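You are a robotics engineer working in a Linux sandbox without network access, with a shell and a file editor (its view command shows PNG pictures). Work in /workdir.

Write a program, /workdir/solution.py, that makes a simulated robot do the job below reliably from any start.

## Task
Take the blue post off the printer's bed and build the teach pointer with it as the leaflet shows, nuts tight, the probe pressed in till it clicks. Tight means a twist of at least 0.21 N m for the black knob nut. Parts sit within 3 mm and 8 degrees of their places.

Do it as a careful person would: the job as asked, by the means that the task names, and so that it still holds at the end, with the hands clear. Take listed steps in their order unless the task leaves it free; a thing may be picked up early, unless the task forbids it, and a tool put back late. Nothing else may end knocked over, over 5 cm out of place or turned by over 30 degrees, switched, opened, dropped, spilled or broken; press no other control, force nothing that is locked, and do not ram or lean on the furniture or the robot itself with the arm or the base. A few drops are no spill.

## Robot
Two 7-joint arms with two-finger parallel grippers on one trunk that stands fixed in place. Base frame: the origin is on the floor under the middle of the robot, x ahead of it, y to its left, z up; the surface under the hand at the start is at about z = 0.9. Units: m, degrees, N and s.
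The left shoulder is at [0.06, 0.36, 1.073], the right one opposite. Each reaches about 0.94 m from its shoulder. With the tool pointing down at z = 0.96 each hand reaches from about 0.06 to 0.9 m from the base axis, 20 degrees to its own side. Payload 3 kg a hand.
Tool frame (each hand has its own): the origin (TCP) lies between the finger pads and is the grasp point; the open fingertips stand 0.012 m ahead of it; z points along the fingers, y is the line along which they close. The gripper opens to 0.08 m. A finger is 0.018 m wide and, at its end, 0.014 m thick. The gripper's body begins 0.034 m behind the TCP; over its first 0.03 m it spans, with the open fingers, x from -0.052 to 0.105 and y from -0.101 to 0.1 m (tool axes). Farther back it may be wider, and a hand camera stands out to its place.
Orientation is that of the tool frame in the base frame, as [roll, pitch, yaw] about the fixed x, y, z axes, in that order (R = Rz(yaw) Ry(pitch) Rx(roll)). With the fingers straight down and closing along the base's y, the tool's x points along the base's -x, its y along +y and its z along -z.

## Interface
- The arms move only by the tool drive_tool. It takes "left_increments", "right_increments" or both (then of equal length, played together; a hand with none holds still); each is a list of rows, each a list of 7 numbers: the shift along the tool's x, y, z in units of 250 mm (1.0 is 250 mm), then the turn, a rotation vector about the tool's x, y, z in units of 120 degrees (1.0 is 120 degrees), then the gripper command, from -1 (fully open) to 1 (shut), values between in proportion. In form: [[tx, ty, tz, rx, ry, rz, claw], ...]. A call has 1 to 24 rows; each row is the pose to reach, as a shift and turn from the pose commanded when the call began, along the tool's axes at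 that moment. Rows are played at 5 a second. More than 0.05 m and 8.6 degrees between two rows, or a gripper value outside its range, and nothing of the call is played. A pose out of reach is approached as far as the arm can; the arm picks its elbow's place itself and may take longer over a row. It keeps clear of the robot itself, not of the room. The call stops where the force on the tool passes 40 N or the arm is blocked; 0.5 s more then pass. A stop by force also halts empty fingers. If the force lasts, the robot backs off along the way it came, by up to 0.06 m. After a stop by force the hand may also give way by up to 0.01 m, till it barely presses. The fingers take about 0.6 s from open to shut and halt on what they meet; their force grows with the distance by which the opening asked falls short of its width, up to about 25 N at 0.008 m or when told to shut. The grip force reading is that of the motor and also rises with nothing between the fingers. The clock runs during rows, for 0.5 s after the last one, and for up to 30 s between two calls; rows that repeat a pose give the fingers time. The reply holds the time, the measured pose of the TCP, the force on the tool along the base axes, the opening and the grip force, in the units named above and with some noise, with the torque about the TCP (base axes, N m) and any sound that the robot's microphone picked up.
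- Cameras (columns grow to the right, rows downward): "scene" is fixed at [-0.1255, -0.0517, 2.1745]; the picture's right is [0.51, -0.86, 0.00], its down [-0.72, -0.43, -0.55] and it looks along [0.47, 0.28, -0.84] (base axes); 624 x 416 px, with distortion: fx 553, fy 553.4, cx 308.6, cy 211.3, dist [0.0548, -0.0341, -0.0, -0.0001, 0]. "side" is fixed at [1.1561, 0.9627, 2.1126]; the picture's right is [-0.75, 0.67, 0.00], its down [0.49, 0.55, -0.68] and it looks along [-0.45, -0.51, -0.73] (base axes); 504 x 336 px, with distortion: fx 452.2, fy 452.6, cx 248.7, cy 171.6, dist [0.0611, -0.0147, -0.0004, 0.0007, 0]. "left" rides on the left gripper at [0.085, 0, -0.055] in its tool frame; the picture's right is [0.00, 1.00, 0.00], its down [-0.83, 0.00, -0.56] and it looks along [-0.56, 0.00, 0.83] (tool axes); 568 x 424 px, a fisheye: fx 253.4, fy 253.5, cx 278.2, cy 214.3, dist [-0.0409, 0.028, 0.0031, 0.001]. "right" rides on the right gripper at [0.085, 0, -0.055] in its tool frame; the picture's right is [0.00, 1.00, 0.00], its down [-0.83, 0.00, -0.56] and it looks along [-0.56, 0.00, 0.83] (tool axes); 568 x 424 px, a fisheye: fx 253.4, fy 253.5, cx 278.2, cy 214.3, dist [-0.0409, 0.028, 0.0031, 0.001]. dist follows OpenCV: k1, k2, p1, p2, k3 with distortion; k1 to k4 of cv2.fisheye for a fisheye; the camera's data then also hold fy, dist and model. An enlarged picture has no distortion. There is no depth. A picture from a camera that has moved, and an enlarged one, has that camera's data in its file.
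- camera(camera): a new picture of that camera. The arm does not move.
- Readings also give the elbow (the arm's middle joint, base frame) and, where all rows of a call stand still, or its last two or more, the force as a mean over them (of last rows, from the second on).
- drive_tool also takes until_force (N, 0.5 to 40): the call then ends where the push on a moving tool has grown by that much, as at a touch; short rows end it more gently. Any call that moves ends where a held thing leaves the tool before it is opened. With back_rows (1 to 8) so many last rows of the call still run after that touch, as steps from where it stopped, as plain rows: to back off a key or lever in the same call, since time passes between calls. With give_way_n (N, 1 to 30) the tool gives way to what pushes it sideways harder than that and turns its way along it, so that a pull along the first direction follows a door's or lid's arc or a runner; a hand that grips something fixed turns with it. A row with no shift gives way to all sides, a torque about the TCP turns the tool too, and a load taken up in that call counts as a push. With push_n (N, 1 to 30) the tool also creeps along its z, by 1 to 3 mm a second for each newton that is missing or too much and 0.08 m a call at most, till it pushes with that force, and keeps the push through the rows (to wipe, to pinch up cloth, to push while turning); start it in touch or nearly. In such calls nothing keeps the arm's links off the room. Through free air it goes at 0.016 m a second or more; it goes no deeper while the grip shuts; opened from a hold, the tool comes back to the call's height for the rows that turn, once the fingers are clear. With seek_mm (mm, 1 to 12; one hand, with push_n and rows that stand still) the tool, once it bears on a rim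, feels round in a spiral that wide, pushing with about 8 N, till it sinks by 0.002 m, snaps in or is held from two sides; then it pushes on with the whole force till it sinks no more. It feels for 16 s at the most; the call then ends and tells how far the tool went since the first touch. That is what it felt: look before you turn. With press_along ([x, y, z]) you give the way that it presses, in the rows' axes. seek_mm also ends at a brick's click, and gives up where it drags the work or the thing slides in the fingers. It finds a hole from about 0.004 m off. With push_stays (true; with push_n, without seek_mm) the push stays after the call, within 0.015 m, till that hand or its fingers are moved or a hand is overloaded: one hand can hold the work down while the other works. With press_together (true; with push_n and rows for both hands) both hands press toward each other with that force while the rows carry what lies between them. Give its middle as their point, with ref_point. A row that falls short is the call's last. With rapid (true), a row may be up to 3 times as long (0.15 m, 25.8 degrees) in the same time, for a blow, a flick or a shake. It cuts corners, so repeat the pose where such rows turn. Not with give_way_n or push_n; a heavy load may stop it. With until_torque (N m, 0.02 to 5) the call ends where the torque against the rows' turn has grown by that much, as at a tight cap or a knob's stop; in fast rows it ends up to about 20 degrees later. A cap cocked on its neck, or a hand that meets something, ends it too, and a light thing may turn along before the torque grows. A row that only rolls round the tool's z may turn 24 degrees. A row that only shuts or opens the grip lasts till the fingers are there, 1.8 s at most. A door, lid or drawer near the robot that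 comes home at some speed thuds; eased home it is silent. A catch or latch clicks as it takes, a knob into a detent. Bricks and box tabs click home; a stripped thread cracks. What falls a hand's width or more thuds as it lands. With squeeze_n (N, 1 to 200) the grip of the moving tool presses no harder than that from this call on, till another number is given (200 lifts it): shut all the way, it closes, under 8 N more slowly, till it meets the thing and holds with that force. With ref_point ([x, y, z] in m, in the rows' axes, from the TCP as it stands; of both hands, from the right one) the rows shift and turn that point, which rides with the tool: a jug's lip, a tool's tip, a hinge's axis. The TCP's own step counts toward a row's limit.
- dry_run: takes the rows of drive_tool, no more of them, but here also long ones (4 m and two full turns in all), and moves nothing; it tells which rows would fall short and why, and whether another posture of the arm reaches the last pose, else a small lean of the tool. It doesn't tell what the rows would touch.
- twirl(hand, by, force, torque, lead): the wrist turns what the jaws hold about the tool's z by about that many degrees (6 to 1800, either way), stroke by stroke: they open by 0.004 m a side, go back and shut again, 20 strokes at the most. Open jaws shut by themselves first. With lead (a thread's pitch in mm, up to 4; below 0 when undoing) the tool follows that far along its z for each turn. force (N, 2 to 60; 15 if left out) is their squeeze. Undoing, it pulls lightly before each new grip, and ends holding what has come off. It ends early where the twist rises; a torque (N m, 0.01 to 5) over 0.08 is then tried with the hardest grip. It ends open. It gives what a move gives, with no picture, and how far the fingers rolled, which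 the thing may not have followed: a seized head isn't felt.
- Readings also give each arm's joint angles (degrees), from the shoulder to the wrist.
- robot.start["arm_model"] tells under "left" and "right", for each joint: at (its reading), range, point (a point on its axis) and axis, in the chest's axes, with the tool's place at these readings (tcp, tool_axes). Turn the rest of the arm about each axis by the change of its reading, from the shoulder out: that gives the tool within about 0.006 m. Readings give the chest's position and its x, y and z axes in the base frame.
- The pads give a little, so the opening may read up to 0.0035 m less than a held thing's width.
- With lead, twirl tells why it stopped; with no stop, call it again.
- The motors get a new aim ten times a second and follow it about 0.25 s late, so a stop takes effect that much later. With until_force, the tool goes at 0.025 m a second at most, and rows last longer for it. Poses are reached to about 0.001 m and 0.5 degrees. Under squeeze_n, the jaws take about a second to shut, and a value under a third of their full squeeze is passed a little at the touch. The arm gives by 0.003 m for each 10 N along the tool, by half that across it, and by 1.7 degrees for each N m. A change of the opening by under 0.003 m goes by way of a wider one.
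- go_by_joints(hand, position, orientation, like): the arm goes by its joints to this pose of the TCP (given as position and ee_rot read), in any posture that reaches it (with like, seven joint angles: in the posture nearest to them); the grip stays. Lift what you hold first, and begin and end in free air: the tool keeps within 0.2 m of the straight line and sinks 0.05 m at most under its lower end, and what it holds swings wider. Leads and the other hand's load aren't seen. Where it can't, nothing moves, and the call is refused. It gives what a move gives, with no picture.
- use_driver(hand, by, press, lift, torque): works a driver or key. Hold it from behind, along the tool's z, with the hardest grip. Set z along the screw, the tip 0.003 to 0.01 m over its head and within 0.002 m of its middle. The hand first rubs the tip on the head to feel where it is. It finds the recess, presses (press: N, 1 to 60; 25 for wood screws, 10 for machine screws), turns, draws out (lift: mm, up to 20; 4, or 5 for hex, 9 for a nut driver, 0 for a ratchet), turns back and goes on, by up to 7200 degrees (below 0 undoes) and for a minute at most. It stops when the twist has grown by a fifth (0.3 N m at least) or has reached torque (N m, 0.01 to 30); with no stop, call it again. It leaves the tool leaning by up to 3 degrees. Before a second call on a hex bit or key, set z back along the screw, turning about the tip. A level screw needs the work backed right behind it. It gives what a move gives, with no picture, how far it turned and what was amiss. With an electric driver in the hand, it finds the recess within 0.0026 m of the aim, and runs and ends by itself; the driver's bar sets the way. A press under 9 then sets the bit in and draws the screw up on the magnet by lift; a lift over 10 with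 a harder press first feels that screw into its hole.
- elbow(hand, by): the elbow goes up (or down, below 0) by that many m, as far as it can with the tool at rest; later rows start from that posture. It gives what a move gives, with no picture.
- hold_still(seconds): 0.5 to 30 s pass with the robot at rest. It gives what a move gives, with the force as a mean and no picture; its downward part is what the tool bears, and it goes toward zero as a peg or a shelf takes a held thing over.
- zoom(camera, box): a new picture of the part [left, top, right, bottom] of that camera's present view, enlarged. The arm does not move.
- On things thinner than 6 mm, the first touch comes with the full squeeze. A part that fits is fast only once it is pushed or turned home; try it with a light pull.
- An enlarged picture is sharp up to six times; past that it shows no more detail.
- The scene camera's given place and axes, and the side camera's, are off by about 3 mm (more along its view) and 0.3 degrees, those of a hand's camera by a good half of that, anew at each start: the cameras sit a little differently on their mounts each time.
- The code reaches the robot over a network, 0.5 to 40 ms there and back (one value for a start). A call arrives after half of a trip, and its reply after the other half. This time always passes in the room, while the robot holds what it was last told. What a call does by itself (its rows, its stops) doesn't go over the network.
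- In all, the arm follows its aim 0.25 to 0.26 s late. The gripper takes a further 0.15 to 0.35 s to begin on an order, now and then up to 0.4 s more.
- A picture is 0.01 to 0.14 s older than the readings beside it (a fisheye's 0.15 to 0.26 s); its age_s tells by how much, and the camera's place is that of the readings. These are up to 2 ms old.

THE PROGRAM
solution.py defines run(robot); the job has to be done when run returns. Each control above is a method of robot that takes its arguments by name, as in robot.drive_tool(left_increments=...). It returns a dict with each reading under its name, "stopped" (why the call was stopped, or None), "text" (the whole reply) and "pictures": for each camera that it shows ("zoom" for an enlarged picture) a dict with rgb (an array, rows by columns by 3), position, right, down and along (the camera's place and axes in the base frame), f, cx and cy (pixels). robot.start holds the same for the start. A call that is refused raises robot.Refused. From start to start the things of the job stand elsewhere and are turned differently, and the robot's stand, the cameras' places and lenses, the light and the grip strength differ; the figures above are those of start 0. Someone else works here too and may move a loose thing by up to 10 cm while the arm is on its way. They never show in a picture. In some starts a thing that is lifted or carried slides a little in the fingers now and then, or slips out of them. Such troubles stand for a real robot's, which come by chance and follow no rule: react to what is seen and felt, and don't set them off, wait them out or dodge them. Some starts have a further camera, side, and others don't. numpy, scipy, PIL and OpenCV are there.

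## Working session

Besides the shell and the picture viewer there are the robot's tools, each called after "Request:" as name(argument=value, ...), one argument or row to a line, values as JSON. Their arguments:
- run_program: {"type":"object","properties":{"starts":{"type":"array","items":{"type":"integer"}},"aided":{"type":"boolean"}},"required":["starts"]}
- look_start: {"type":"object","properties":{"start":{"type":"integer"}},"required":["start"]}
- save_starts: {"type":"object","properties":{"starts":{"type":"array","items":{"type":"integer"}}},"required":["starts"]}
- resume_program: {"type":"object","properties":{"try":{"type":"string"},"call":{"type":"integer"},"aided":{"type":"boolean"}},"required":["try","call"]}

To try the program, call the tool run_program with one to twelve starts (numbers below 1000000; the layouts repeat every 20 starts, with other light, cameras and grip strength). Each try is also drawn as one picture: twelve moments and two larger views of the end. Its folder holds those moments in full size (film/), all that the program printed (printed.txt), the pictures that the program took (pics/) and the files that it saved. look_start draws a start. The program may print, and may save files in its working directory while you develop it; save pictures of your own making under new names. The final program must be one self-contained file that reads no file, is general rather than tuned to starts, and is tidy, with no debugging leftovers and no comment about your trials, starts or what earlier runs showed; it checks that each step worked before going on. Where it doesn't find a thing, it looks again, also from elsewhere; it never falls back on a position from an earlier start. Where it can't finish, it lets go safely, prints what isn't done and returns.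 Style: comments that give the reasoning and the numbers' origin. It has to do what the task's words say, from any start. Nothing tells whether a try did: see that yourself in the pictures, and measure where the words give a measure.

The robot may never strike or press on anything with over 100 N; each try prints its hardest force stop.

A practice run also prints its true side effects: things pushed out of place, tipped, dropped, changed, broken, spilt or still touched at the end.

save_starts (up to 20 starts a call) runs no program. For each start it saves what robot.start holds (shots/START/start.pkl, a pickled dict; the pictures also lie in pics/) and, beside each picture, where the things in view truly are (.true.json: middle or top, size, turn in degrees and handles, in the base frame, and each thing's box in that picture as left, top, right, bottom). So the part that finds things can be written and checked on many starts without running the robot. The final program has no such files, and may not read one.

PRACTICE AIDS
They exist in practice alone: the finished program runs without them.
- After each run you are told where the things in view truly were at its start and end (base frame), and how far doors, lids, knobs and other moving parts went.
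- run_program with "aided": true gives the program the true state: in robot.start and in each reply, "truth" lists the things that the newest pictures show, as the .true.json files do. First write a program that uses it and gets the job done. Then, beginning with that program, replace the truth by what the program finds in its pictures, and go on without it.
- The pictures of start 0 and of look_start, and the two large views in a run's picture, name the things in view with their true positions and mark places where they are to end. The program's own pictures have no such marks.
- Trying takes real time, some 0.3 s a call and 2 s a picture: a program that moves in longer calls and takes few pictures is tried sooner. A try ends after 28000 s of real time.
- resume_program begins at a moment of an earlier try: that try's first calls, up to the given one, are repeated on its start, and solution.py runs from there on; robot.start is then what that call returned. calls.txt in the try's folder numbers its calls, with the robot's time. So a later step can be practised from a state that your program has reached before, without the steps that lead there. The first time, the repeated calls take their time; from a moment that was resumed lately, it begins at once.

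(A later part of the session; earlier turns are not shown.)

Request:
run_program(
  starts=[1,10],
  aided=true,
)

```text
start 1: the program ran to its end; ended at 263 s after 114 calls; force stops 0; side effects: none; picture: runs/029_start1/film.png
truly, at the start (base frame, m): blue printed part middle [0.717, 0.008, 1.058], turned 12.0 degrees; pin adapter middle [0.3, 0.17, 0.915], turned -70.0 degrees; clamp yoke middle [0.385, 0.14, 0.919], turned -90.0 degrees; grip collar middle [0.404, -0.144, 0.93], turned -43.0 degrees; nose cap middle [0.295, 0.09, 0.923], turned -90.0 degrees; tip guard middle [0.277, -0.161, 0.927], turned -60.0 degrees; black knob nut middle [0.254, -0.252, 0.913], turned -140.0 degrees; black knob nut middle [0.418, -0.345, 0.909], turned -6.0 degrees; steel probe middle [0.38, -0.225, 0.93], turned -90.0 degrees; stop key middle [0.6, -0.294, 1.061], slid to -0.0 (shut 0.0, open 0.003); head cable chain middle [0.707, 0.058, 1.22], slid to 0.0 (shut 0.0, open 0.055); print key middle [0.6, -0.257, 1.061], slid to -0.0 (shut 0.0, open 0.003); feed key middle [0.6, -0.294, 1.03], slid to -0.0 (shut 0.0, open 0.003); heat key middle [0.6, -0.257, 1.03], slid to -0.0 (shut 0.0, open 0.003); home key middle [0.6, -0.294, 0.999], slid to -0.0 (shut 0.0, open 0.003); filament printer middle [0.752, -0.049, 1.181], turned -90.0 degrees
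truly, at the end (base frame, m): blue printed part middle [0.716, 0.009, 1.058], turned 16.0 degrees; pin adapter middle [0.3, 0.17, 0.915], turned -70.0 degrees; clamp yoke middle [0.385, 0.14, 0.919], turned -90.0 degrees; grip collar middle [0.404, -0.144, 0.93], turned -43.0 degrees; nose cap middle [0.295, 0.09, 0.923], turned -90.0 degrees; tip guard middle [0.277, -0.161, 0.927], turned -60.0 degrees; black knob nut middle [0.254, -0.252, 0.913], turned -140.0 degrees; black knob nut middle [0.418, -0.345, 0.909], turned -6.0 degrees; steel probe middle [0.38, -0.225, 0.93], turned -90.0 degrees; print bed middle [0.691, -0.016, 0.98], slid to 0.17 (shut 0.0, open 0.17); head cable chain middle [0.707, 0.058, 1.22], slid to 0.0 (shut 0.0, open 0.055); printer gantry middle [0.754, -0.02, 1.219], slid to 0.0001 (shut 0.0, open 0.168); print head middle [0.8, -0.065, 1.224], slid to 0.0 (shut 0.0, open 0.11); filament printer middle [0.752, -0.049, 1.181], turned -90.0 degrees; gantry cable chain middle [0.841, -0.148, 1.077], slid to 0.0001 (shut 0.0, open 0.085); hex key middle [0.5, 0.09, 0.902], turned -78.0 degrees
truly, parts that move: stop key slides from 0 (shut) to 3 (open) mm: -0 at the start, -0 to -0 on the way, -0 at the end; head cable chain slides from 0 (shut) to 55 (open) mm: 0 at the start, 0 to 0 on the way, 0 at the end; print key slides from 0 (shut) to 3 (open) mm: -0 at the start, -0 to -0 on the way, -0 at the end; feed key slides from 0 (shut) to 3 (open) mm: -0 at the start, -0 to -0 on the way, -0 at the end; heat key slides from 0 (shut) to 3 (open) mm: -0 at the start, -0 to -0 on the way, -0 at the end; home key slides from 0 (shut) to 3 (open) mm: -0 at the start, -0 to -0 on the way, -0 at the end; printer gantry slides from 0 (shut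) to 168 (open) mm: 0 at the start, 0 to 0.1 on the way, 0.1 at the end; print bed slides from 0 (shut) to 170 (open) mm: 170 at the start, 170 to 170 on the way, 170 at the end
Trouble: no camera gets a view of [ 0.7  -0.02  1.06]
Trouble: the blue post was not found
Trouble: there is no place for the blue post as it is held
Trouble: there is no place for the blue post as it is held
Trouble: there is no place for the blue post as it is held
Trouble: there is no place for the blue post as it is held
Trouble: no camera gets a view of [ 0.7  -0.01  1.06]
Trouble: no camera gets a view of [0.73 0.01 1.06]
Trouble: the left arm has no clear way to [ 0.31 -0.22  1.01]
Trouble: the left arm has no clear way to [ 0.31 -0.22  1.01]
Trouble: the left arm has no clear way to [ 0.31 -0.22  1.01]
Trouble: the left arm has no clear way to [ 0.31 -0.22  1.01]
Trouble: there is no room for the hand at the blue post
Trouble: the left arm has no clear way to [0.3  0.56 1.33]
Trouble: the left arm has no clear way to [0.3  0.56 1.33]
Trouble: the left arm has no clear way to [0.3  0.56 1.33]
Trouble: giving up
Trouble: the left arm has no clear way to [0.3  0.56 1.33]
Not built in: pin adapter, blue post, yoke, knob nut, knob nut, collar, cap, probe, guard

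start 10: the program ran to its end; ended at 174 s after 80 calls; force stops 0; side effects: none; picture: runs/029_start10/film.png
truly, at the start (base frame, m): blue printed part middle [0.72, 0.048, 1.058], turned 43.0 degrees; pin adapter middle [0.35, 0.22, 0.915], turned -70.0 degrees; clamp yoke middle [0.435, 0.19, 0.919], turned -90.0 degrees; grip collar middle [0.403, -0.29, 0.926], turned 16.0 degrees; nose cap middle [0.345, 0.14, 0.923], turned -90.0 degrees; tip guard middle [0.264, -0.128, 0.923], turned 178.0 degrees; black knob nut middle [0.508, -0.129, 0.909], turned -170.0 degrees; black knob nut middle [0.392, -0.142, 0.913], turned 45.0 degrees; steel probe middle [0.43, -0.175, 0.93], turned -90.0 degrees; head cable chain middle [0.775, 0.083, 1.22], slid to 0.0 (shut 0.0, open 0.055); print key middle [0.672, -0.233, 1.061], slid to -0.0 (shut 0.0, open 0.003); stop key middle [0.672, -0.27, 1.061], slid to -0.0 (shut 0.0, open 0.003); heat key middle [0.672, -0.233, 1.03], slid to -0.0 (shut 0.0, open 0.003); feed key middle [0.672, -0.27, 1.03], slid to -0.0 (shut 0.0, open 0.003); bed key middle [0.672, -0.233, 0.999], slid to -0.0 (shut 0.0, open 0.003); home key middle [0.672, -0.27, 0.999], slid to -0.0 (shut 0.0, open 0.003)
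truly, at the end (base frame, m): blue printed part middle [0.326, -0.187, 0.973], turned -134.0 degrees; pin adapter middle [0.35, 0.22, 0.915], turned -70.0 degrees; clamp yoke middle [0.435, 0.19, 0.919], turned -90.0 degrees; grip collar middle [0.403, -0.29, 0.926], turned 16.0 degrees; nose cap middle [0.345, 0.14, 0.923], turned -90.0 degrees; tip guard middle [0.264, -0.128, 0.923], turned 178.0 degrees; black knob nut middle [0.508, -0.129, 0.909], turned -170.0 degrees; black knob nut middle [0.392, -0.142, 0.913], turned 45.0 degrees; steel probe middle [0.43, -0.175, 0.93], turned -90.0 degrees; flange stand middle [0.4, 0.03, 0.946], turned -90.0 degrees; pointer kit tray middle [0.39, 0.03, 0.907], turned -90.0 degrees; pliers middle [0.573, -0.09, 0.908], turned 82.0 degrees; print key middle [0.672, -0.233, 1.061], slid to -0.0 (shut 0.0, open 0.003); heat key middle [0.672, -0.233, 1.03], slid to -0.0 (shut 0.0, open 0.003); bed key middle [0.672, -0.233, 0.999], slid to -0.0 (shut 0.0, open 0.003); stop key middle [0.672, -0.27, 1.061], slid to -0.0 (shut 0.0, open 0.003)
truly, parts that move: head cable chain slides from 0 (shut) to 55 (open) mm: 0 at the start, 0 to 0 on the way, 0 at the end; print key slides from 0 (shut) to 3 (open) mm: -0 at the start, -0 to -0 on the way, -0 at the end; stop key slides from 0 (shut) to 3 (open) mm: -0 at the start, -0 to -0 on the way, -0 at the end; heat key slides from 0 (shut) to 3 (open) mm: -0 at the start, -0 to -0 on the way, -0 at the end; feed key slides from 0 (shut) to 3 (open) mm: -0 at the start, -0 to -0 on the way, -0 at the end; bed key slides from 0 (shut) to 3 (open) mm: -0 at the start, -0 to -0 on the way, -0 at the end; home key slides from 0 (shut) to 3 (open) mm: -0 at the start, -0 to -0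 on the way, -0 at the end; printer gantry slides from 0 (shut) to 168 (open) mm: 0 at the start, 0 to 0 on the way, 0 at the end
Trouble: no camera gets a view of [0.77 0.01 1.06]
Trouble: the blue post was not found
Trouble: the left arm has no clear way to [0.3  0.56 1.33]
Trouble: the left arm has no clear way to [0.3  0.56 1.33]
Trouble: the left arm has no clear way to [0.3  0.56 1.33]
Trouble: the left arm has no clear way to [0.3  0.56 1.33]
Trouble: the left arm has no clear way to [0.3  0.56 1.33]
Trouble: the left arm has no clear way to [0.3  0.56 1.33]
Trouble: the left arm has no clear way to [0.3  0.56 1.33]
Trouble: the left arm has no clear way to [0.3  0.56 1.33]
Trouble: giving up
Trouble: the left arm has no clear way to [0.3  0.56 1.33]
Not built in: pin adapter, blue post, yoke, knob nut, knob nut, collar, cap, probe, guard
```

```bash
cd /workdir; wc -l src/*.py dev/*.py; cat runs/029_start1/log.txt | cut -c1-260
```

```text
   278 src/10_geom.py
    88 src/20_parts.py
   228 src/30_vision.py
    77 src/35_kin.py
   139 src/40_arm.py
   247 src/50_room.py
    47 src/55_crew.py
   166 src/60_plan.py
   288 src/70_find.py
   310 src/80_job.py
    49 dev/dbg.py
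    97 dev/dv.py
    30 dev/exp.py
    63 dev/lib0.py
    51 dev/lib1.py
    13 dev/m2.py
    30 dev/m3.py
    14 dev/m4.py
    28 dev/m_stand.py
    13 dev/mont.py
    50 dev/off.py
    41 dev/plan_test.py
  2347 total
[14 c6 v1 t11] bench [0.53 0.75 0.85 0.68] (-10.6 1.2 -4.0 y1.2 t0.0) (347.6 -21.3 904.0 y0.1 t0.0) (-19.2 326.0 -4.0 y0.3 t0.0) (348.4 8.9 -4.0 y-0.4 t0.0)
[31 c13 v4 t22] calibrated left 0.587 (349.9 -20.2 904.0 y0.2 t0.0) (89.6 0.5 -58.4 y90.1 t34.4)
[54 c23 v7 t38] calibrated right 0.435 (349.8 -19.8 904.0 y0.3 t0.0) (94.4 6.8 -59.0 y89.9 t35.6)
[67 c32 v10 t50] tray 0.531 (-12.3 -2.2 -4.0 y0.8 t0.0)
[68 c32 v10 t50] stock yoke 0.660 (35.0 161.9 14.8 y-0.3 t1.7)
[70 c32 v10 t50] stock pin adapter 0.600 (-50.5 190.0 2.5 y18.5 t3.8)
[77 c32 v10 t50] stock cap 0.473 (-55.3 109.2 0.0 y-0.8 t0.0)
[78 c32 v10 t50] stock guard 0.569 (-73.9 -146.9 0.0 y0.1 t0.0)
[83 c32 v10 t50] stock collar 0.407 (56.2 -126.2 0.0 y-0.0 t0.0)
[86 c32 v10 t50] stock probe 0.271 (-36.8 -262.1 6.7 y176.1 t90.1)
[90 c32 v10 t50] stock knob nut 0.409 (71.6 -325.8 -4.0 y-0.0 t0.0)
[94 c32 v10 t50] stock knob nut 0.373 (-98.6 -242.3 0.0 y-0.1 t0.0)
[115 c35 v11 t81] bed 0.625 (350.9 4.7 -4.0 y-0.3 t0.0) 0.504 (368.3 28.4 85.1 y-0.3 t0.0)
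[115 c35 v11 t81] PRINT Trouble: no camera gets a view of [ 0.7  -0.02  1.06]
[136 c44 v14 t92] stock collar 0.446 (-153.9 183.9 25.5 y-0.6 t98.5)
[139 c44 v14 t92] stock probe 0.302 (30.8 -202.8 0.0 y0.8 t0.0)
[143 c44 v14 t92] stock knob nut 0.322 (-98.4 -241.6 0.0 y0.0 t0.0)
[180 c53 v17 t126] stock cap 0.471 (-55.9 112.6 0.0 y-0.1 t0.0)
[185 c53 v17 t126] stock collar 0.360 (54.5 -124.3 0.0 y0.0 t0.0)
[190 c53 v17 t126] stock probe 0.290 (28.2 -206.2 0.0 y0.8 t0.0)
[196 c53 v17 t126] stock knob nut 0.348 (68.1 -325.3 -4.0 y-0.0 t0.0)
[201 c53 v17 t126] stock knob nut 0.301 (-97.1 -236.9 0.0 y0.0 t0.0)
[202 c53 v17 t126] PRINT Trouble: the blue post was not found
[223 c56 v18 t159] bed 0.531 (350.5 7.1 -4.0 y-1.1 t0.0) 0.579 (371.4 30.5 85.1 y-1.1 t0.0)
[229 c59 v19 t163] bed 0.529 (346.7 6.9 -4.0 y-1.5 t0.0) 0.493 (370.6 30.1 85.1 y-1.5 t0.0)
[233 c59 v19 t163] pick blue post False l c7.4 (360 28 158) yaw13 lean57 q[71, 20, -40, 107, -63, 31, 100]
[257 c68 v20 t187] hover blue post 0.648 (369.7 28.9 85.4 y101.3 t1.2) [ 0.37 -0.16  0.59]
[268 c75 v21 t196] in hand blue post 0.413 (366.6 27.5 85.2 y101.3 t8.1) [ -0.92   4.45 -14.92   6.84   1.48  -0.05]
[268 c75 v21 t196] PRINT Trouble: there is no place for the blue post as it is held
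[268 c75 v21 t196] PRINT Trouble: there is no place for the blue post as it is held
[268 c75 v21 t196] PRINT Trouble: there is no place for the blue post as it is held
[268 c75 v21 t196] PRINT Trouble: there is no place for the blue post as it is held
[283 c83 v22 t208] bed 0.585 (349.5 7.4 -4.0 y-0.0 t0.0) 0.726 (366.5 28.0 84.7 y-0.0 t0.0)
[283 c83 v22 t208] PRINT Trouble: no camera gets a view of [ 0.7  -0.01  1.06]
[283 c83 v22 t208] PRINT Trouble: no camera gets a view of [0.73 0.01 1.06]
[288 c86 v23 t212] bed 0.656 (349.7 9.1 -4.0 y-0.1 t0.0) 0.702 (366.1 28.3 84.7 y-0.1 t0.0)
[293 c89 v24 t215] bed 0.446 (349.7 8.0 -4.0 y-0.0 t0.0) 0.782 (366.8 28.0 84.2 y-0.0 t0.0)
[296 c89 v24 t215] pick blue post False l c10.9 (363 28 161) yaw1 lean57 q[67, 18, -41, 110, -71, 18, 97]
[305 c93 v25 t224] hover blue post 0.741 (368.1 27.9 84.0 y105.5 t1.1) [ 0.89 -0.03  0.01]
[317 c100 v26 t233] in hand blue post 0.635 (368.8 28.0 96.7 y106.0 t0.2) [ 0.02 -0.46 -0.54 -0.89  0.26  0.43]
[317 c100 v26 t233] put blue post False l c4.1 (-39 -197 77) yaw-75 lean56 q[109, 14, -40, 121, 134, 13, -130]
[317 c100 v26 t233] PRINT Trouble: the left arm has no clear way to [ 0.31 -0.22  1.01]
[317 c100 v26 t233] put blue post False l c5.1 (-39 -197 77) yaw-75 lean56 q[109, 14, -40, 121, 134, 13, -130]
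[318 c100 v26 t233] PRINT Trouble: the left arm has no clear way to [ 0.31 -0.22  1.01]
[318 c100 v26 t233] put blue post False l c6.1 (-39 -197 77) yaw-75 lean56 q[109, 14, -40, 121, 134, 13, -130]
[318 c100 v26 t233] PRINT Trouble: the left arm has no clear way to [ 0.31 -0.22  1.01]
[318 c100 v26 t233] put blue post False l c7.1 (-39 -197 77) yaw-75 lean56 q[109, 14, -40, 121, 134, 13, -130]
[318 c100 v26 t233] PRINT Trouble: the left arm has no clear way to [ 0.31 -0.22  1.01]
[336 c107 v27 t246] bed 0.612 (349.5 9.1 -4.0 y-0.1 t0.0) 0.653 (365.3 28.6 84.8 y-0.1 t0.0)
[342 c110 v28 t250] bed 0.442 (348.3 7.5 -4.0 y-1.8 t0.0) 0.775 (366.1 28.2 84.2 y-1.8 t0.0)
[348 c110 v28 t250] pick blue post False l c11.3 (358 30 158) yaw-14 lean57 q[87, 31, -53, 111, 78, -6, -45]
[360 c114 v29 t263] hover blue post 0.757 (368.3 27.9 83.8 y106.5 t1.1) [ 1.79 -0.16 -0.09]
[360 c114 v29 t263] PRINT Trouble: there is no room for the hand at the blue post
[366 c114 v29 t263] pick blue post False r c7.4 (356 31 203) yaw-14 lean69 q[75, 19, -40, 106, -79, 39, 112]
[366 c114 v29 t263] PRINT Trouble: the left arm has no clear way to [0.3  0.56 1.33]
[372 c114 v29 t263] pick blue post False r c7.4 (356 31 203) yaw-14 lean69 q[75, 19, -40, 106, -79, 39, 112]
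[372 c114 v29 t263] PRINT Trouble: the left arm has no clear way to [0.3  0.56 1.33]
[378 c114 v29 t263] pick blue post False r c7.4 (356 31 203) yaw-14 lean69 q[75, 19, -40, 106, -79, 39, 112]
[379 c114 v29 t263] PRINT Trouble: the left arm has no clear way to [0.3  0.56 1.33]
[379 c114 v29 t263] PRINT Trouble: giving up
[379 c114 v29 t263] PRINT Trouble: the left arm has no clear way to [0.3  0.56 1.33]
[379 c114 v29 t263] PRINT Not built in: pin adapter, blue post, yoke, knob nut, knob nut, collar, cap, probe, guard
[379 c114 v29 t263] END
```

```bash
cd /workdir; cat src/10_geom.py src/20_parts.py
```

```text
import functools
import itertools
import warnings
from collections import namedtuple

import cv2
import numpy as np
from scipy.spatial import cKDTree
from scipy.spatial.transform import Rotation

MM = 0.001
UP = np.array([0.0, 0.0, 1.0])


class Trouble(Exception):
    """A step did not work out."""


# ---------------------------------------------------------------- frames

@functools.lru_cache(4096)
def turn(axis, degrees):
    return Rotation.from_euler(axis, degrees, degrees=True).as_matrix()


def from_rotvec(radians):
    return Rotation.from_rotvec(radians).as_matrix()


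def unit(v):
    v = np.asarray(v, float)
    return v / np.maximum(np.linalg.norm(v, axis=-1, keepdims=True), 1e-12)


def wrap(degrees, period=360.0):
    return (degrees + period / 2) % period - period / 2


def heading(v):
    return float(np.degrees(np.arctan2(v[1], v[0])))


def angle_between(a, b):
    return float(np.degrees(np.arccos(np.clip(unit(a) @ unit(b), -1, 1))))


def swing(a, b):
    """The smallest rotation that takes direction a to direction b."""
    return from_rotvec(unit(np.cross(a, b)) * np.radians(angle_between(a, b)))


class Pose:
    """A rigid placement. a * b chains two of them; a(points) carries points out of a's frame."""

    def __init__(self, p=(0, 0, 0), R=np.eye(3)):
        self.p = np.array(p, float)
        self.R = np.array(R, float)

    def __mul__(self, other):
        return Pose(self(other.p), self.R @ other.R)

    def __call__(self, points):
        return np.asarray(points, float) @ self.R.T + self.p

    def inv(self):
        return Pose(-self.R.T @ self.p, self.R.T)

    def shifted(self, by):
        return Pose(self.p + by, self.R)

    def raised(self, by):
        return self.shifted(by * UP)

    def backed(self, by):
        """Drawn back along its own z."""
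        return self.shifted(-by * self.axis)

    def spun(self, degrees):
        """Turned about its own z."""
        return Pose(self.p, self.R @ turn('z', degrees))

    def nudged(self, step):
        """Moved by a small shift and rotation vector along its own axes."""
        return self * Pose(step[:3], from_rotvec(step[3:]))

    def step_to(self, other):
        rel = self.inv() * other
        return np.r_[rel.p, Rotation.from_matrix(rel.R).as_rotvec()]

    @property
    def axis(self):
        return self.R[:, 2]

    @property
    def yaw(self):
        return heading(swing(self.axis, UP) @ self.R[:, 0])

    @property
    def tilt(self):
        return angle_between(self.axis, UP)


def upright(p, yaw=0.0):
    return Pose(p, turn('z', yaw))


# ---------------------------------------------------------------- solids
# A solid gives its edges, to be matched with pictures, and its skin, to keep the hands off it.

EDGE_SPACING, SKIN_SPACING = 1.5 * MM, 3 * MM


def ring(radius, count, at=(0, 0), phase=0.0):
    a = np.radians(phase) + np.arange(count) * 2 * np.pi / count
    return np.c_[at[0] + radius * np.cos(a), at[1] + radius * np.sin(a)]


def at_height(flat, z):
    return np.c_[flat, np.broadcast_to(z, len(flat))]


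def lattice(*lines):
    return np.stack(np.meshgrid(*lines, indexing='ij'), -1).reshape(-1, len(lines))


def spaced(first, last, spacing):
    return np.linspace(first, last, int(abs(last - first) / spacing) + 2)


def block_skin(block, spacing):
    """Points all over the faces of a block given by its low and high corner."""
    lines = [spaced(low, high, spacing) for low, high in zip(*block)]
    return np.vstack([lattice(*lines[:k], lines[k][[0, -1]], *lines[k + 1:]) for k in range(3)])


def along_segments(starts, ends, spacing):
    """Points and directions spread over straight edges, off their very ends."""
    points, directions = [np.zeros((0, 3))], [np.zeros((0, 3))]
    for a, b in zip(starts, ends):
        count = max(1, int(np.linalg.norm(b - a) / spacing))
        points.append(a + np.outer((np.arange(count) + 0.5) / count, b - a))
        directions.append(np.tile(unit(b - a), (count, 1)))
    return np.vstack(points), np.vstack(directions)


class Lines:
    """Mere lines through the given corners (mm). They can be seen, but hide nothing."""
    raster = None

    def __init__(self, *paths, spacing=EDGE_SPACING):
        paths = [np.array(path, float) * MM for path in paths]
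        self.lines = along_segments(np.vstack([p[:-1] for p in paths]), np.vstack([p[1:] for p in paths]), spacing)
        self.skin = self.lines[0]

    def edges(self, eye):
        return self.lines


class Body:
    """A piece made from a flat section, which is kept as a raster to test points against."""
    CELL = 0.2 * MM

    def rasterise(self, outline, holes=()):
        self.corner = outline.min(0) - 4 * self.CELL
        columns, rows = ((outline.max(0) - self.corner) / self.CELL).astype(int) + 5
        raster = np.zeros((rows, columns), np.uint8)
        for polygon, value in [(outline, 1)] + [(hole, 0) for hole in holes]:
            cv2.fillPoly(raster, [np.round((polygon - self.corner) / self.CELL).astype(np.int32)], value)
        # Shaved a little, so that an edge does not hide itself.
        self.raster = cv2.erode(raster, np.ones((5, 5), np.uint8)).astype(bool)

    def in_section(self, u, v):
        rows, columns = self.raster.shape
        i = np.clip(np.round((u - self.corner[0]) / self.CELL), 0, columns - 1).astype(int)
        j = np.clip(np.round((v - self.corner[1]) / self.CELL), 0, rows - 1).astype(int)
        return self.raster[j, i]


class Lathe(Body):
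    """A turned body. profile: (radius, height) in mm; a third entry of 0 marks a rim too soft to show."""

    def __init__(self, profile, at=(0, 0)):
        self.at = np.array([at[0], at[1], 0.0]) * MM
        self.profile = np.array([p[:2] for p in profile], float) * MM
        self.rims = [rz for rz, p in zip(self.profile, profile) if rz[0] > 0.5 * MM and len(p) == 2]
        section = self.profile.copy()
        section[section[:, 0] == 0, 0] = -1 * MM
        self.rasterise(section)
        corners = at_height(self.profile, 0)
        section = np.vstack([corners, along_segments(corners, np.roll(corners, -1, 0), SKIN_SPACING)[0]])
        self.skin = self.at + np.vstack([at_height(ring(r, 4 + 4 * int(1.6 * r / SKIN_SPACING)), z) for r, z, _ in section])

    def inside(self, points):
        q = points - self.at
        return self.in_section(np.hypot(q[..., 0], q[..., 1]), q[..., 2])

    def edges(self, eye):
        points, directions = [], []
        for radius, z in self.rims:
            circle = ring(1.0, int(np.clip(2 * np.pi * radius / EDGE_SPACING, 16, 90)))
            points.append(at_height(circle * radius, z))
            directions.append(at_height(circle[:, ::-1] * [-1, 1], 0))
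        # The outline of each cone or cylinder: where its surface normal is square to the line of sight.
        eye = eye - self.at
        reach, bearing = np.hypot(eye[0], eye[1]), np.arctan2(eye[1], eye[0])
        starts, ends = [], []
        for (r0, z0), (r1, z1) in zip(self.profile[:-1], self.profile[1:]):
            if z1 - z0 < 2 * MM:
                continue
            cosine = (r0 + (r1 - r0) / (z1 - z0) * (eye[2] - z0)) / max(reach, 1e-9)
            if abs(cosine) < 0.98:
                for a in (bearing + np.arccos(cosine), bearing - np.arccos(cosine)):
                    starts.append(np.array([r0 * np.cos(a), r0 * np.sin(a), z0]))
                    ends.append(np.array([r1 * np.cos(a), r1 * np.sin(a), z1]))
        sides = along_segments(starts, ends, EDGE_SPACING)
        return np.vstack(points + [sides[0]]) + self.at, np.vstack(directions + [sides[1]])


class Prism(Body):
    """An outline with holes (mm), drawn up between two heights. Only the named faces' edges are used."""

    def __init__(self, outline, low, high, holes=(), faces=('top', 'bottom')):
        loops = [np.array(loop, float) * MM for loop in [outline, *holes]]
        self.low, self.high = low * MM, high * MM
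        self.rasterise(loops[0], loops[1:])
        starts, ends = np.vstack(loops), np.vstack([np.roll(loop, -1, 0) for loop in loops])
        rim, directions = along_segments(at_height(starts, 0), at_height(ends, 0), EDGE_SPACING)
        heights = [{'top': self.high, 'bottom': self.low}[face] for face in faces]
        self.lines = (np.reshape([rim + z * UP for z in heights], (-1, 3)), np.tile(directions, (len(heights), 1)))
        face = lattice(*[spaced(a, b, SKIN_SPACING) for a, b in zip(starts.min(0), starts.max(0))])
        face = face[self.in_section(*face.T)]
        self.skin = np.vstack([rim[::2] + z * UP for z in spaced(self.low, self.high, SKIN_SPACING)]
                              + [at_height(face, z) for z in (self.low, self.high)])

    def inside(self, points):
        z = points[..., 2]
        return (z > self.low + 0.3 * MM) & (z < self.high - 0.3 * MM) & self.in_section(points[..., 0], points[..., 1])

    def edges(self, eye):
        return self.lines


def bounds(points):
    return np.array([points.min(0), points.max(0)])


class Solid:
    """Pieces joined into one thing. Its frame has z along its axis and the origin under its foot."""

    def __init__(self, *pieces):
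        self.pieces = pieces
        self.bodies = [(piece, bounds(piece.skin)) for piece in pieces if piece.raster is not None]
        self.skin = np.vstack([piece.skin for piece in pieces])
        self.box = bounds(self.skin)
        self.middle, self.corners = self.box.mean(0), lattice(*self.box.T)
        self.radius = np.linalg.norm(self.skin - self.middle, axis=1).max()

    def edges(self, eye):
        found = [piece.edges(eye) for piece in self.pieces]
        return np.vstack([f[0] for f in found]), np.vstack([f[1] for f in found])

    def hides(self, points, eye):
        """Which of the points this solid hides from the eye (all in its own frame)."""
        hidden = np.zeros(len(points), bool)
        for piece, box in self.bodies:
            enter, leave = crossing(box, points, eye)
            i = np.flatnonzero((leave > enter) & ~hidden)
            t = enter[i, None] + (leave - enter)[i, None] * np.linspace(0, 1, 40) ** 1.5
            hidden[i] = piece.inside(points[i, None] + t[..., None] * (eye - points[i, None])).any(1)
        return hidden


def crossing(box, points, eye):
    """Where the way from each point to the eye enters and leaves a box, as fractions of that way."""
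    rays = eye - points
    rays[np.abs(rays) < 1e-9] = 1e-9
    t = (box[:, None] - points) / rays
    return np.maximum(t.min(0).max(1), 0), np.minimum(t.max(0).min(1), 1)


# ---------------------------------------------------------------- the kit
# Sizes in mm, measured on the parts with the hand cameras. Built up, every part has yaw 0 in the
# stand's frame, whose y runs through the two studs.

STUD_Y = 58.65
FLANGE_TOP, PILLAR_TOP, STUD_TOP = 24.2, 67.6, 84.8
PIN_CIRCLE, PIN_BEARING = 24.9, 181.0
PINS = ring(PIN_CIRCLE, 3, phase=PIN_BEARING)
KEY_AT = (-2.0, 0.55)               # the triangular key is off centre, so the adapter fits one way only
POST_FOOT, POST_NECK = (31.9, 10.7), (15.9, 51.4)


def rectangle(half_x, half_y, at=(0, 0), rounded=0.0):
    corners = [(half_x, half_y), (-half_x, half_y), (-half_x, -half_y), (half_x, -half_y)]
    arcs = [ring(rounded, 20, corner - np.sign(corner) * rounded, 90 * k)[:6 if rounded else 1]
            for k, corner in enumerate(corners)]
    return np.vstack(arcs) + at


def yoke_outline(waist=29.45, end=12.3):
    """The band round the middle eye and the two stud eyes."""
    a = np.arccos((waist - end) / STUD_Y)
    arcs = [(STUD_Y, end, -a, a), (0, waist, a, np.pi - a),
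            (-STUD_Y, end, np.pi - a, np.pi + a), (0, waist, np.pi + a, 2 * np.pi - a)]
    return [(-radius * np.sin(t), y + radius * np.cos(t))
            for y, radius, first, last in arcs for t in np.linspace(first, last, 12)]


def mouth_in_cone(pin):
    """The rim of the counterbore over a pin hole, where it breaks through the post's cone."""
    flat = ring(5.2, 48, pin)[np.r_[:48, 0]]
    return at_height(flat, np.interp(np.hypot(*flat.T), *zip(POST_NECK, POST_FOOT)))


STAND = Solid(
    Prism(rectangle(44.9, 72), 0, 12.5, faces=('top',)),
    Lathe([(0, 12.5), (31.4, 12.5, 0), (31.4, FLANGE_TOP - 0.6, 0), (30.85, FLANGE_TOP), (0, FLANGE_TOP)]),
    Prism(ring(16, 3, KEY_AT, PIN_BEARING), FLANGE_TOP, 31, faces=()),
    *[Lathe([(0, 12.5), (6.95, 12.5, 0), (6.95, PILLAR_TOP), (2.87, PILLAR_TOP, 0), (2.87, STUD_TOP - 1, 0),
             (1.95, STUD_TOP), (0, STUD_TOP)], at=(0, y)) for y in (-STUD_Y, STUD_Y)])
ADAPTER = Solid(
    Prism(ring(30, 120), 0, 11.5, holes=[ring(17, 3, KEY_AT, PIN_BEARING)]),
    *[Lathe([(0, 11.5), (2.8, 11.5, 0), (2.8, 19.9, 0), (1.5, 21.4), (0, 21.4)], at=pin) for pin in PINS])
POST = Solid(Lathe([(0, 0), (31.9, 0), (*POST_FOOT, 0), (*POST_NECK, 0), (15.9, 134.3), (12.4, 137.9), (0, 137.9)]),
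             Lines(*[mouth_in_cone(pin) for pin in PINS]))
YOKE = Solid(Prism(yoke_outline(), 0, 10, holes=[ring(25.35, 100), *[ring(3.4, 14, (0, y)) for y in (-STUD_Y, STUD_Y)]]))
NUT = Solid(Lathe([(3, 0), (8.3, 0), (8.3, 8.3, 0), (13.8, 8.3), (13.8, 18.3, 0), (13.1, 18.9), (4.1, 18.9),
                   (3, 17.9, 0)]))
COLLAR = Solid(Lathe([(21, 0), (27.4, 0), (27.4, 11.8), (23.2, 11.8, 0), (23.2, 50.9, 0), (21.6, 51.9),
                      (17.6, 51.9), (16.6, 50.9, 0), (16.6, 11, 0), (21, 11, 0)]))
CAP = Solid(Lathe([(16.5, 0), (19.8, 0, 0), (20.75, 1), (20.75, 22.5), (20, 23, 0), (20.2, 27, 0), (18, 29),
                   (9.1, 29), (9.1, 38.2, 0), (8.35, 39.2), (5.1, 39.2), (4.3, 38.2), (4.3, 26, 0), (0, 26),
                   (0, 24), (16.5, 24, 0)]))
PROBE = Solid(Lathe([(0, 0), (4, 0), (4, 10.5, 0), (6.55, 10.5), (6.55, 35.6), (0.6, 52.5, 0), (0, 52.5)]))
GUARD = Solid(Lathe([(7, 0), (10.05, 0), (10.05, 44.7), (8.55, 46.2), (0, 46.2), (0, 44), (7, 44, 0)]))

# ---------------------------------------------------------------- the bench
# Each thing in its own frame, x away from the robot, z from the table top. All are looked for anew.

TABLE = 0.9                         # the task gives the height of the surface under the hands
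TRAY_FLOOR, TRAY_RIM, BED_TOP = 4, 14, 89
TRAY_INSIDE = (95.5, 255.5)
TRAY = Solid(Prism(rectangle(100, 260, rounded=14), 0, TRAY_RIM, faces=('top',),
                   holes=[rectangle(*TRAY_INSIDE, rounded=10)]))
YOKE_RESTS = [(45, 115), (45, 205)]
PROBE_CUP = (40, -205)
TRAY_FITTINGS = Solid(*[Prism(rectangle(25, 4, at), TRAY_FLOOR, TRAY_RIM) for at in YOKE_RESTS],
                      Lathe([(4.5, TRAY_FLOOR, 0), (11.15, TRAY_FLOOR), (11.15, 11.8), (4.5, 11.8)], at=PROBE_CUP))

# The leaflet's easel, from the middle of its edge next to the tray: the lines of that end, and its skin: the board,
# and from where the ribs behind it begin a whole wedge.
EASEL = np.array([(96.5, 0, 1), (-96.5, 0, 1), (56, 0, 264)])
LEAFLET = Solid(Lines(EASEL, *[[corner, corner + (0, length, 0)] for corner, length in zip(EASEL, (60, 150, 150))],
                      spacing=4 * MM))
LEAFLET_SKIN = np.vstack([Lines(EASEL[[1, 2, 0][:2 + (y > 45)]] + (0, y, 0), spacing=5 * MM).skin for y in range(0, 421, 12)])

# The printer, from under the middle of its bed: the copper plate, and blocks that the arms keep out of.
BED = Solid(Lines(at_height(rectangle(84, 85)[[0, 1, 2, 3, 0]], BED_TOP), spacing=3 * MM))
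PRINTER_BLOCKS = np.array([
    [(-107, -310, 0), (120, -133, 410)], [(-100, 167, 0), (120, 220, 410)],      # its two sides
    [(-100, -133, 365), (120, 167, 410)], [(-107, -133, 0), (-60, 167, 55)],     # top and base
    [(-122, -105, 0), (105, 105, 92)],                                           # the bed's carrier
    [(-12, -115, 272), (15, 107, 365)], [(15, -115, 250), (120, 107, 365)],      # cable chain and head
    [(20, 95, 0), (120, 167, 365)], [(20, -133, 0), (120, -105, 365)],           # the two lead screws
    [(-60, -310, 410), (120, 220, 640)], [(-125, 250, 0), (0, 615, 260)]]) * MM  # spool, and the laptop beside it
PRINTER_SKIN = np.vstack([block_skin(block, 12 * MM) for block in PRINTER_BLOCKS])
```

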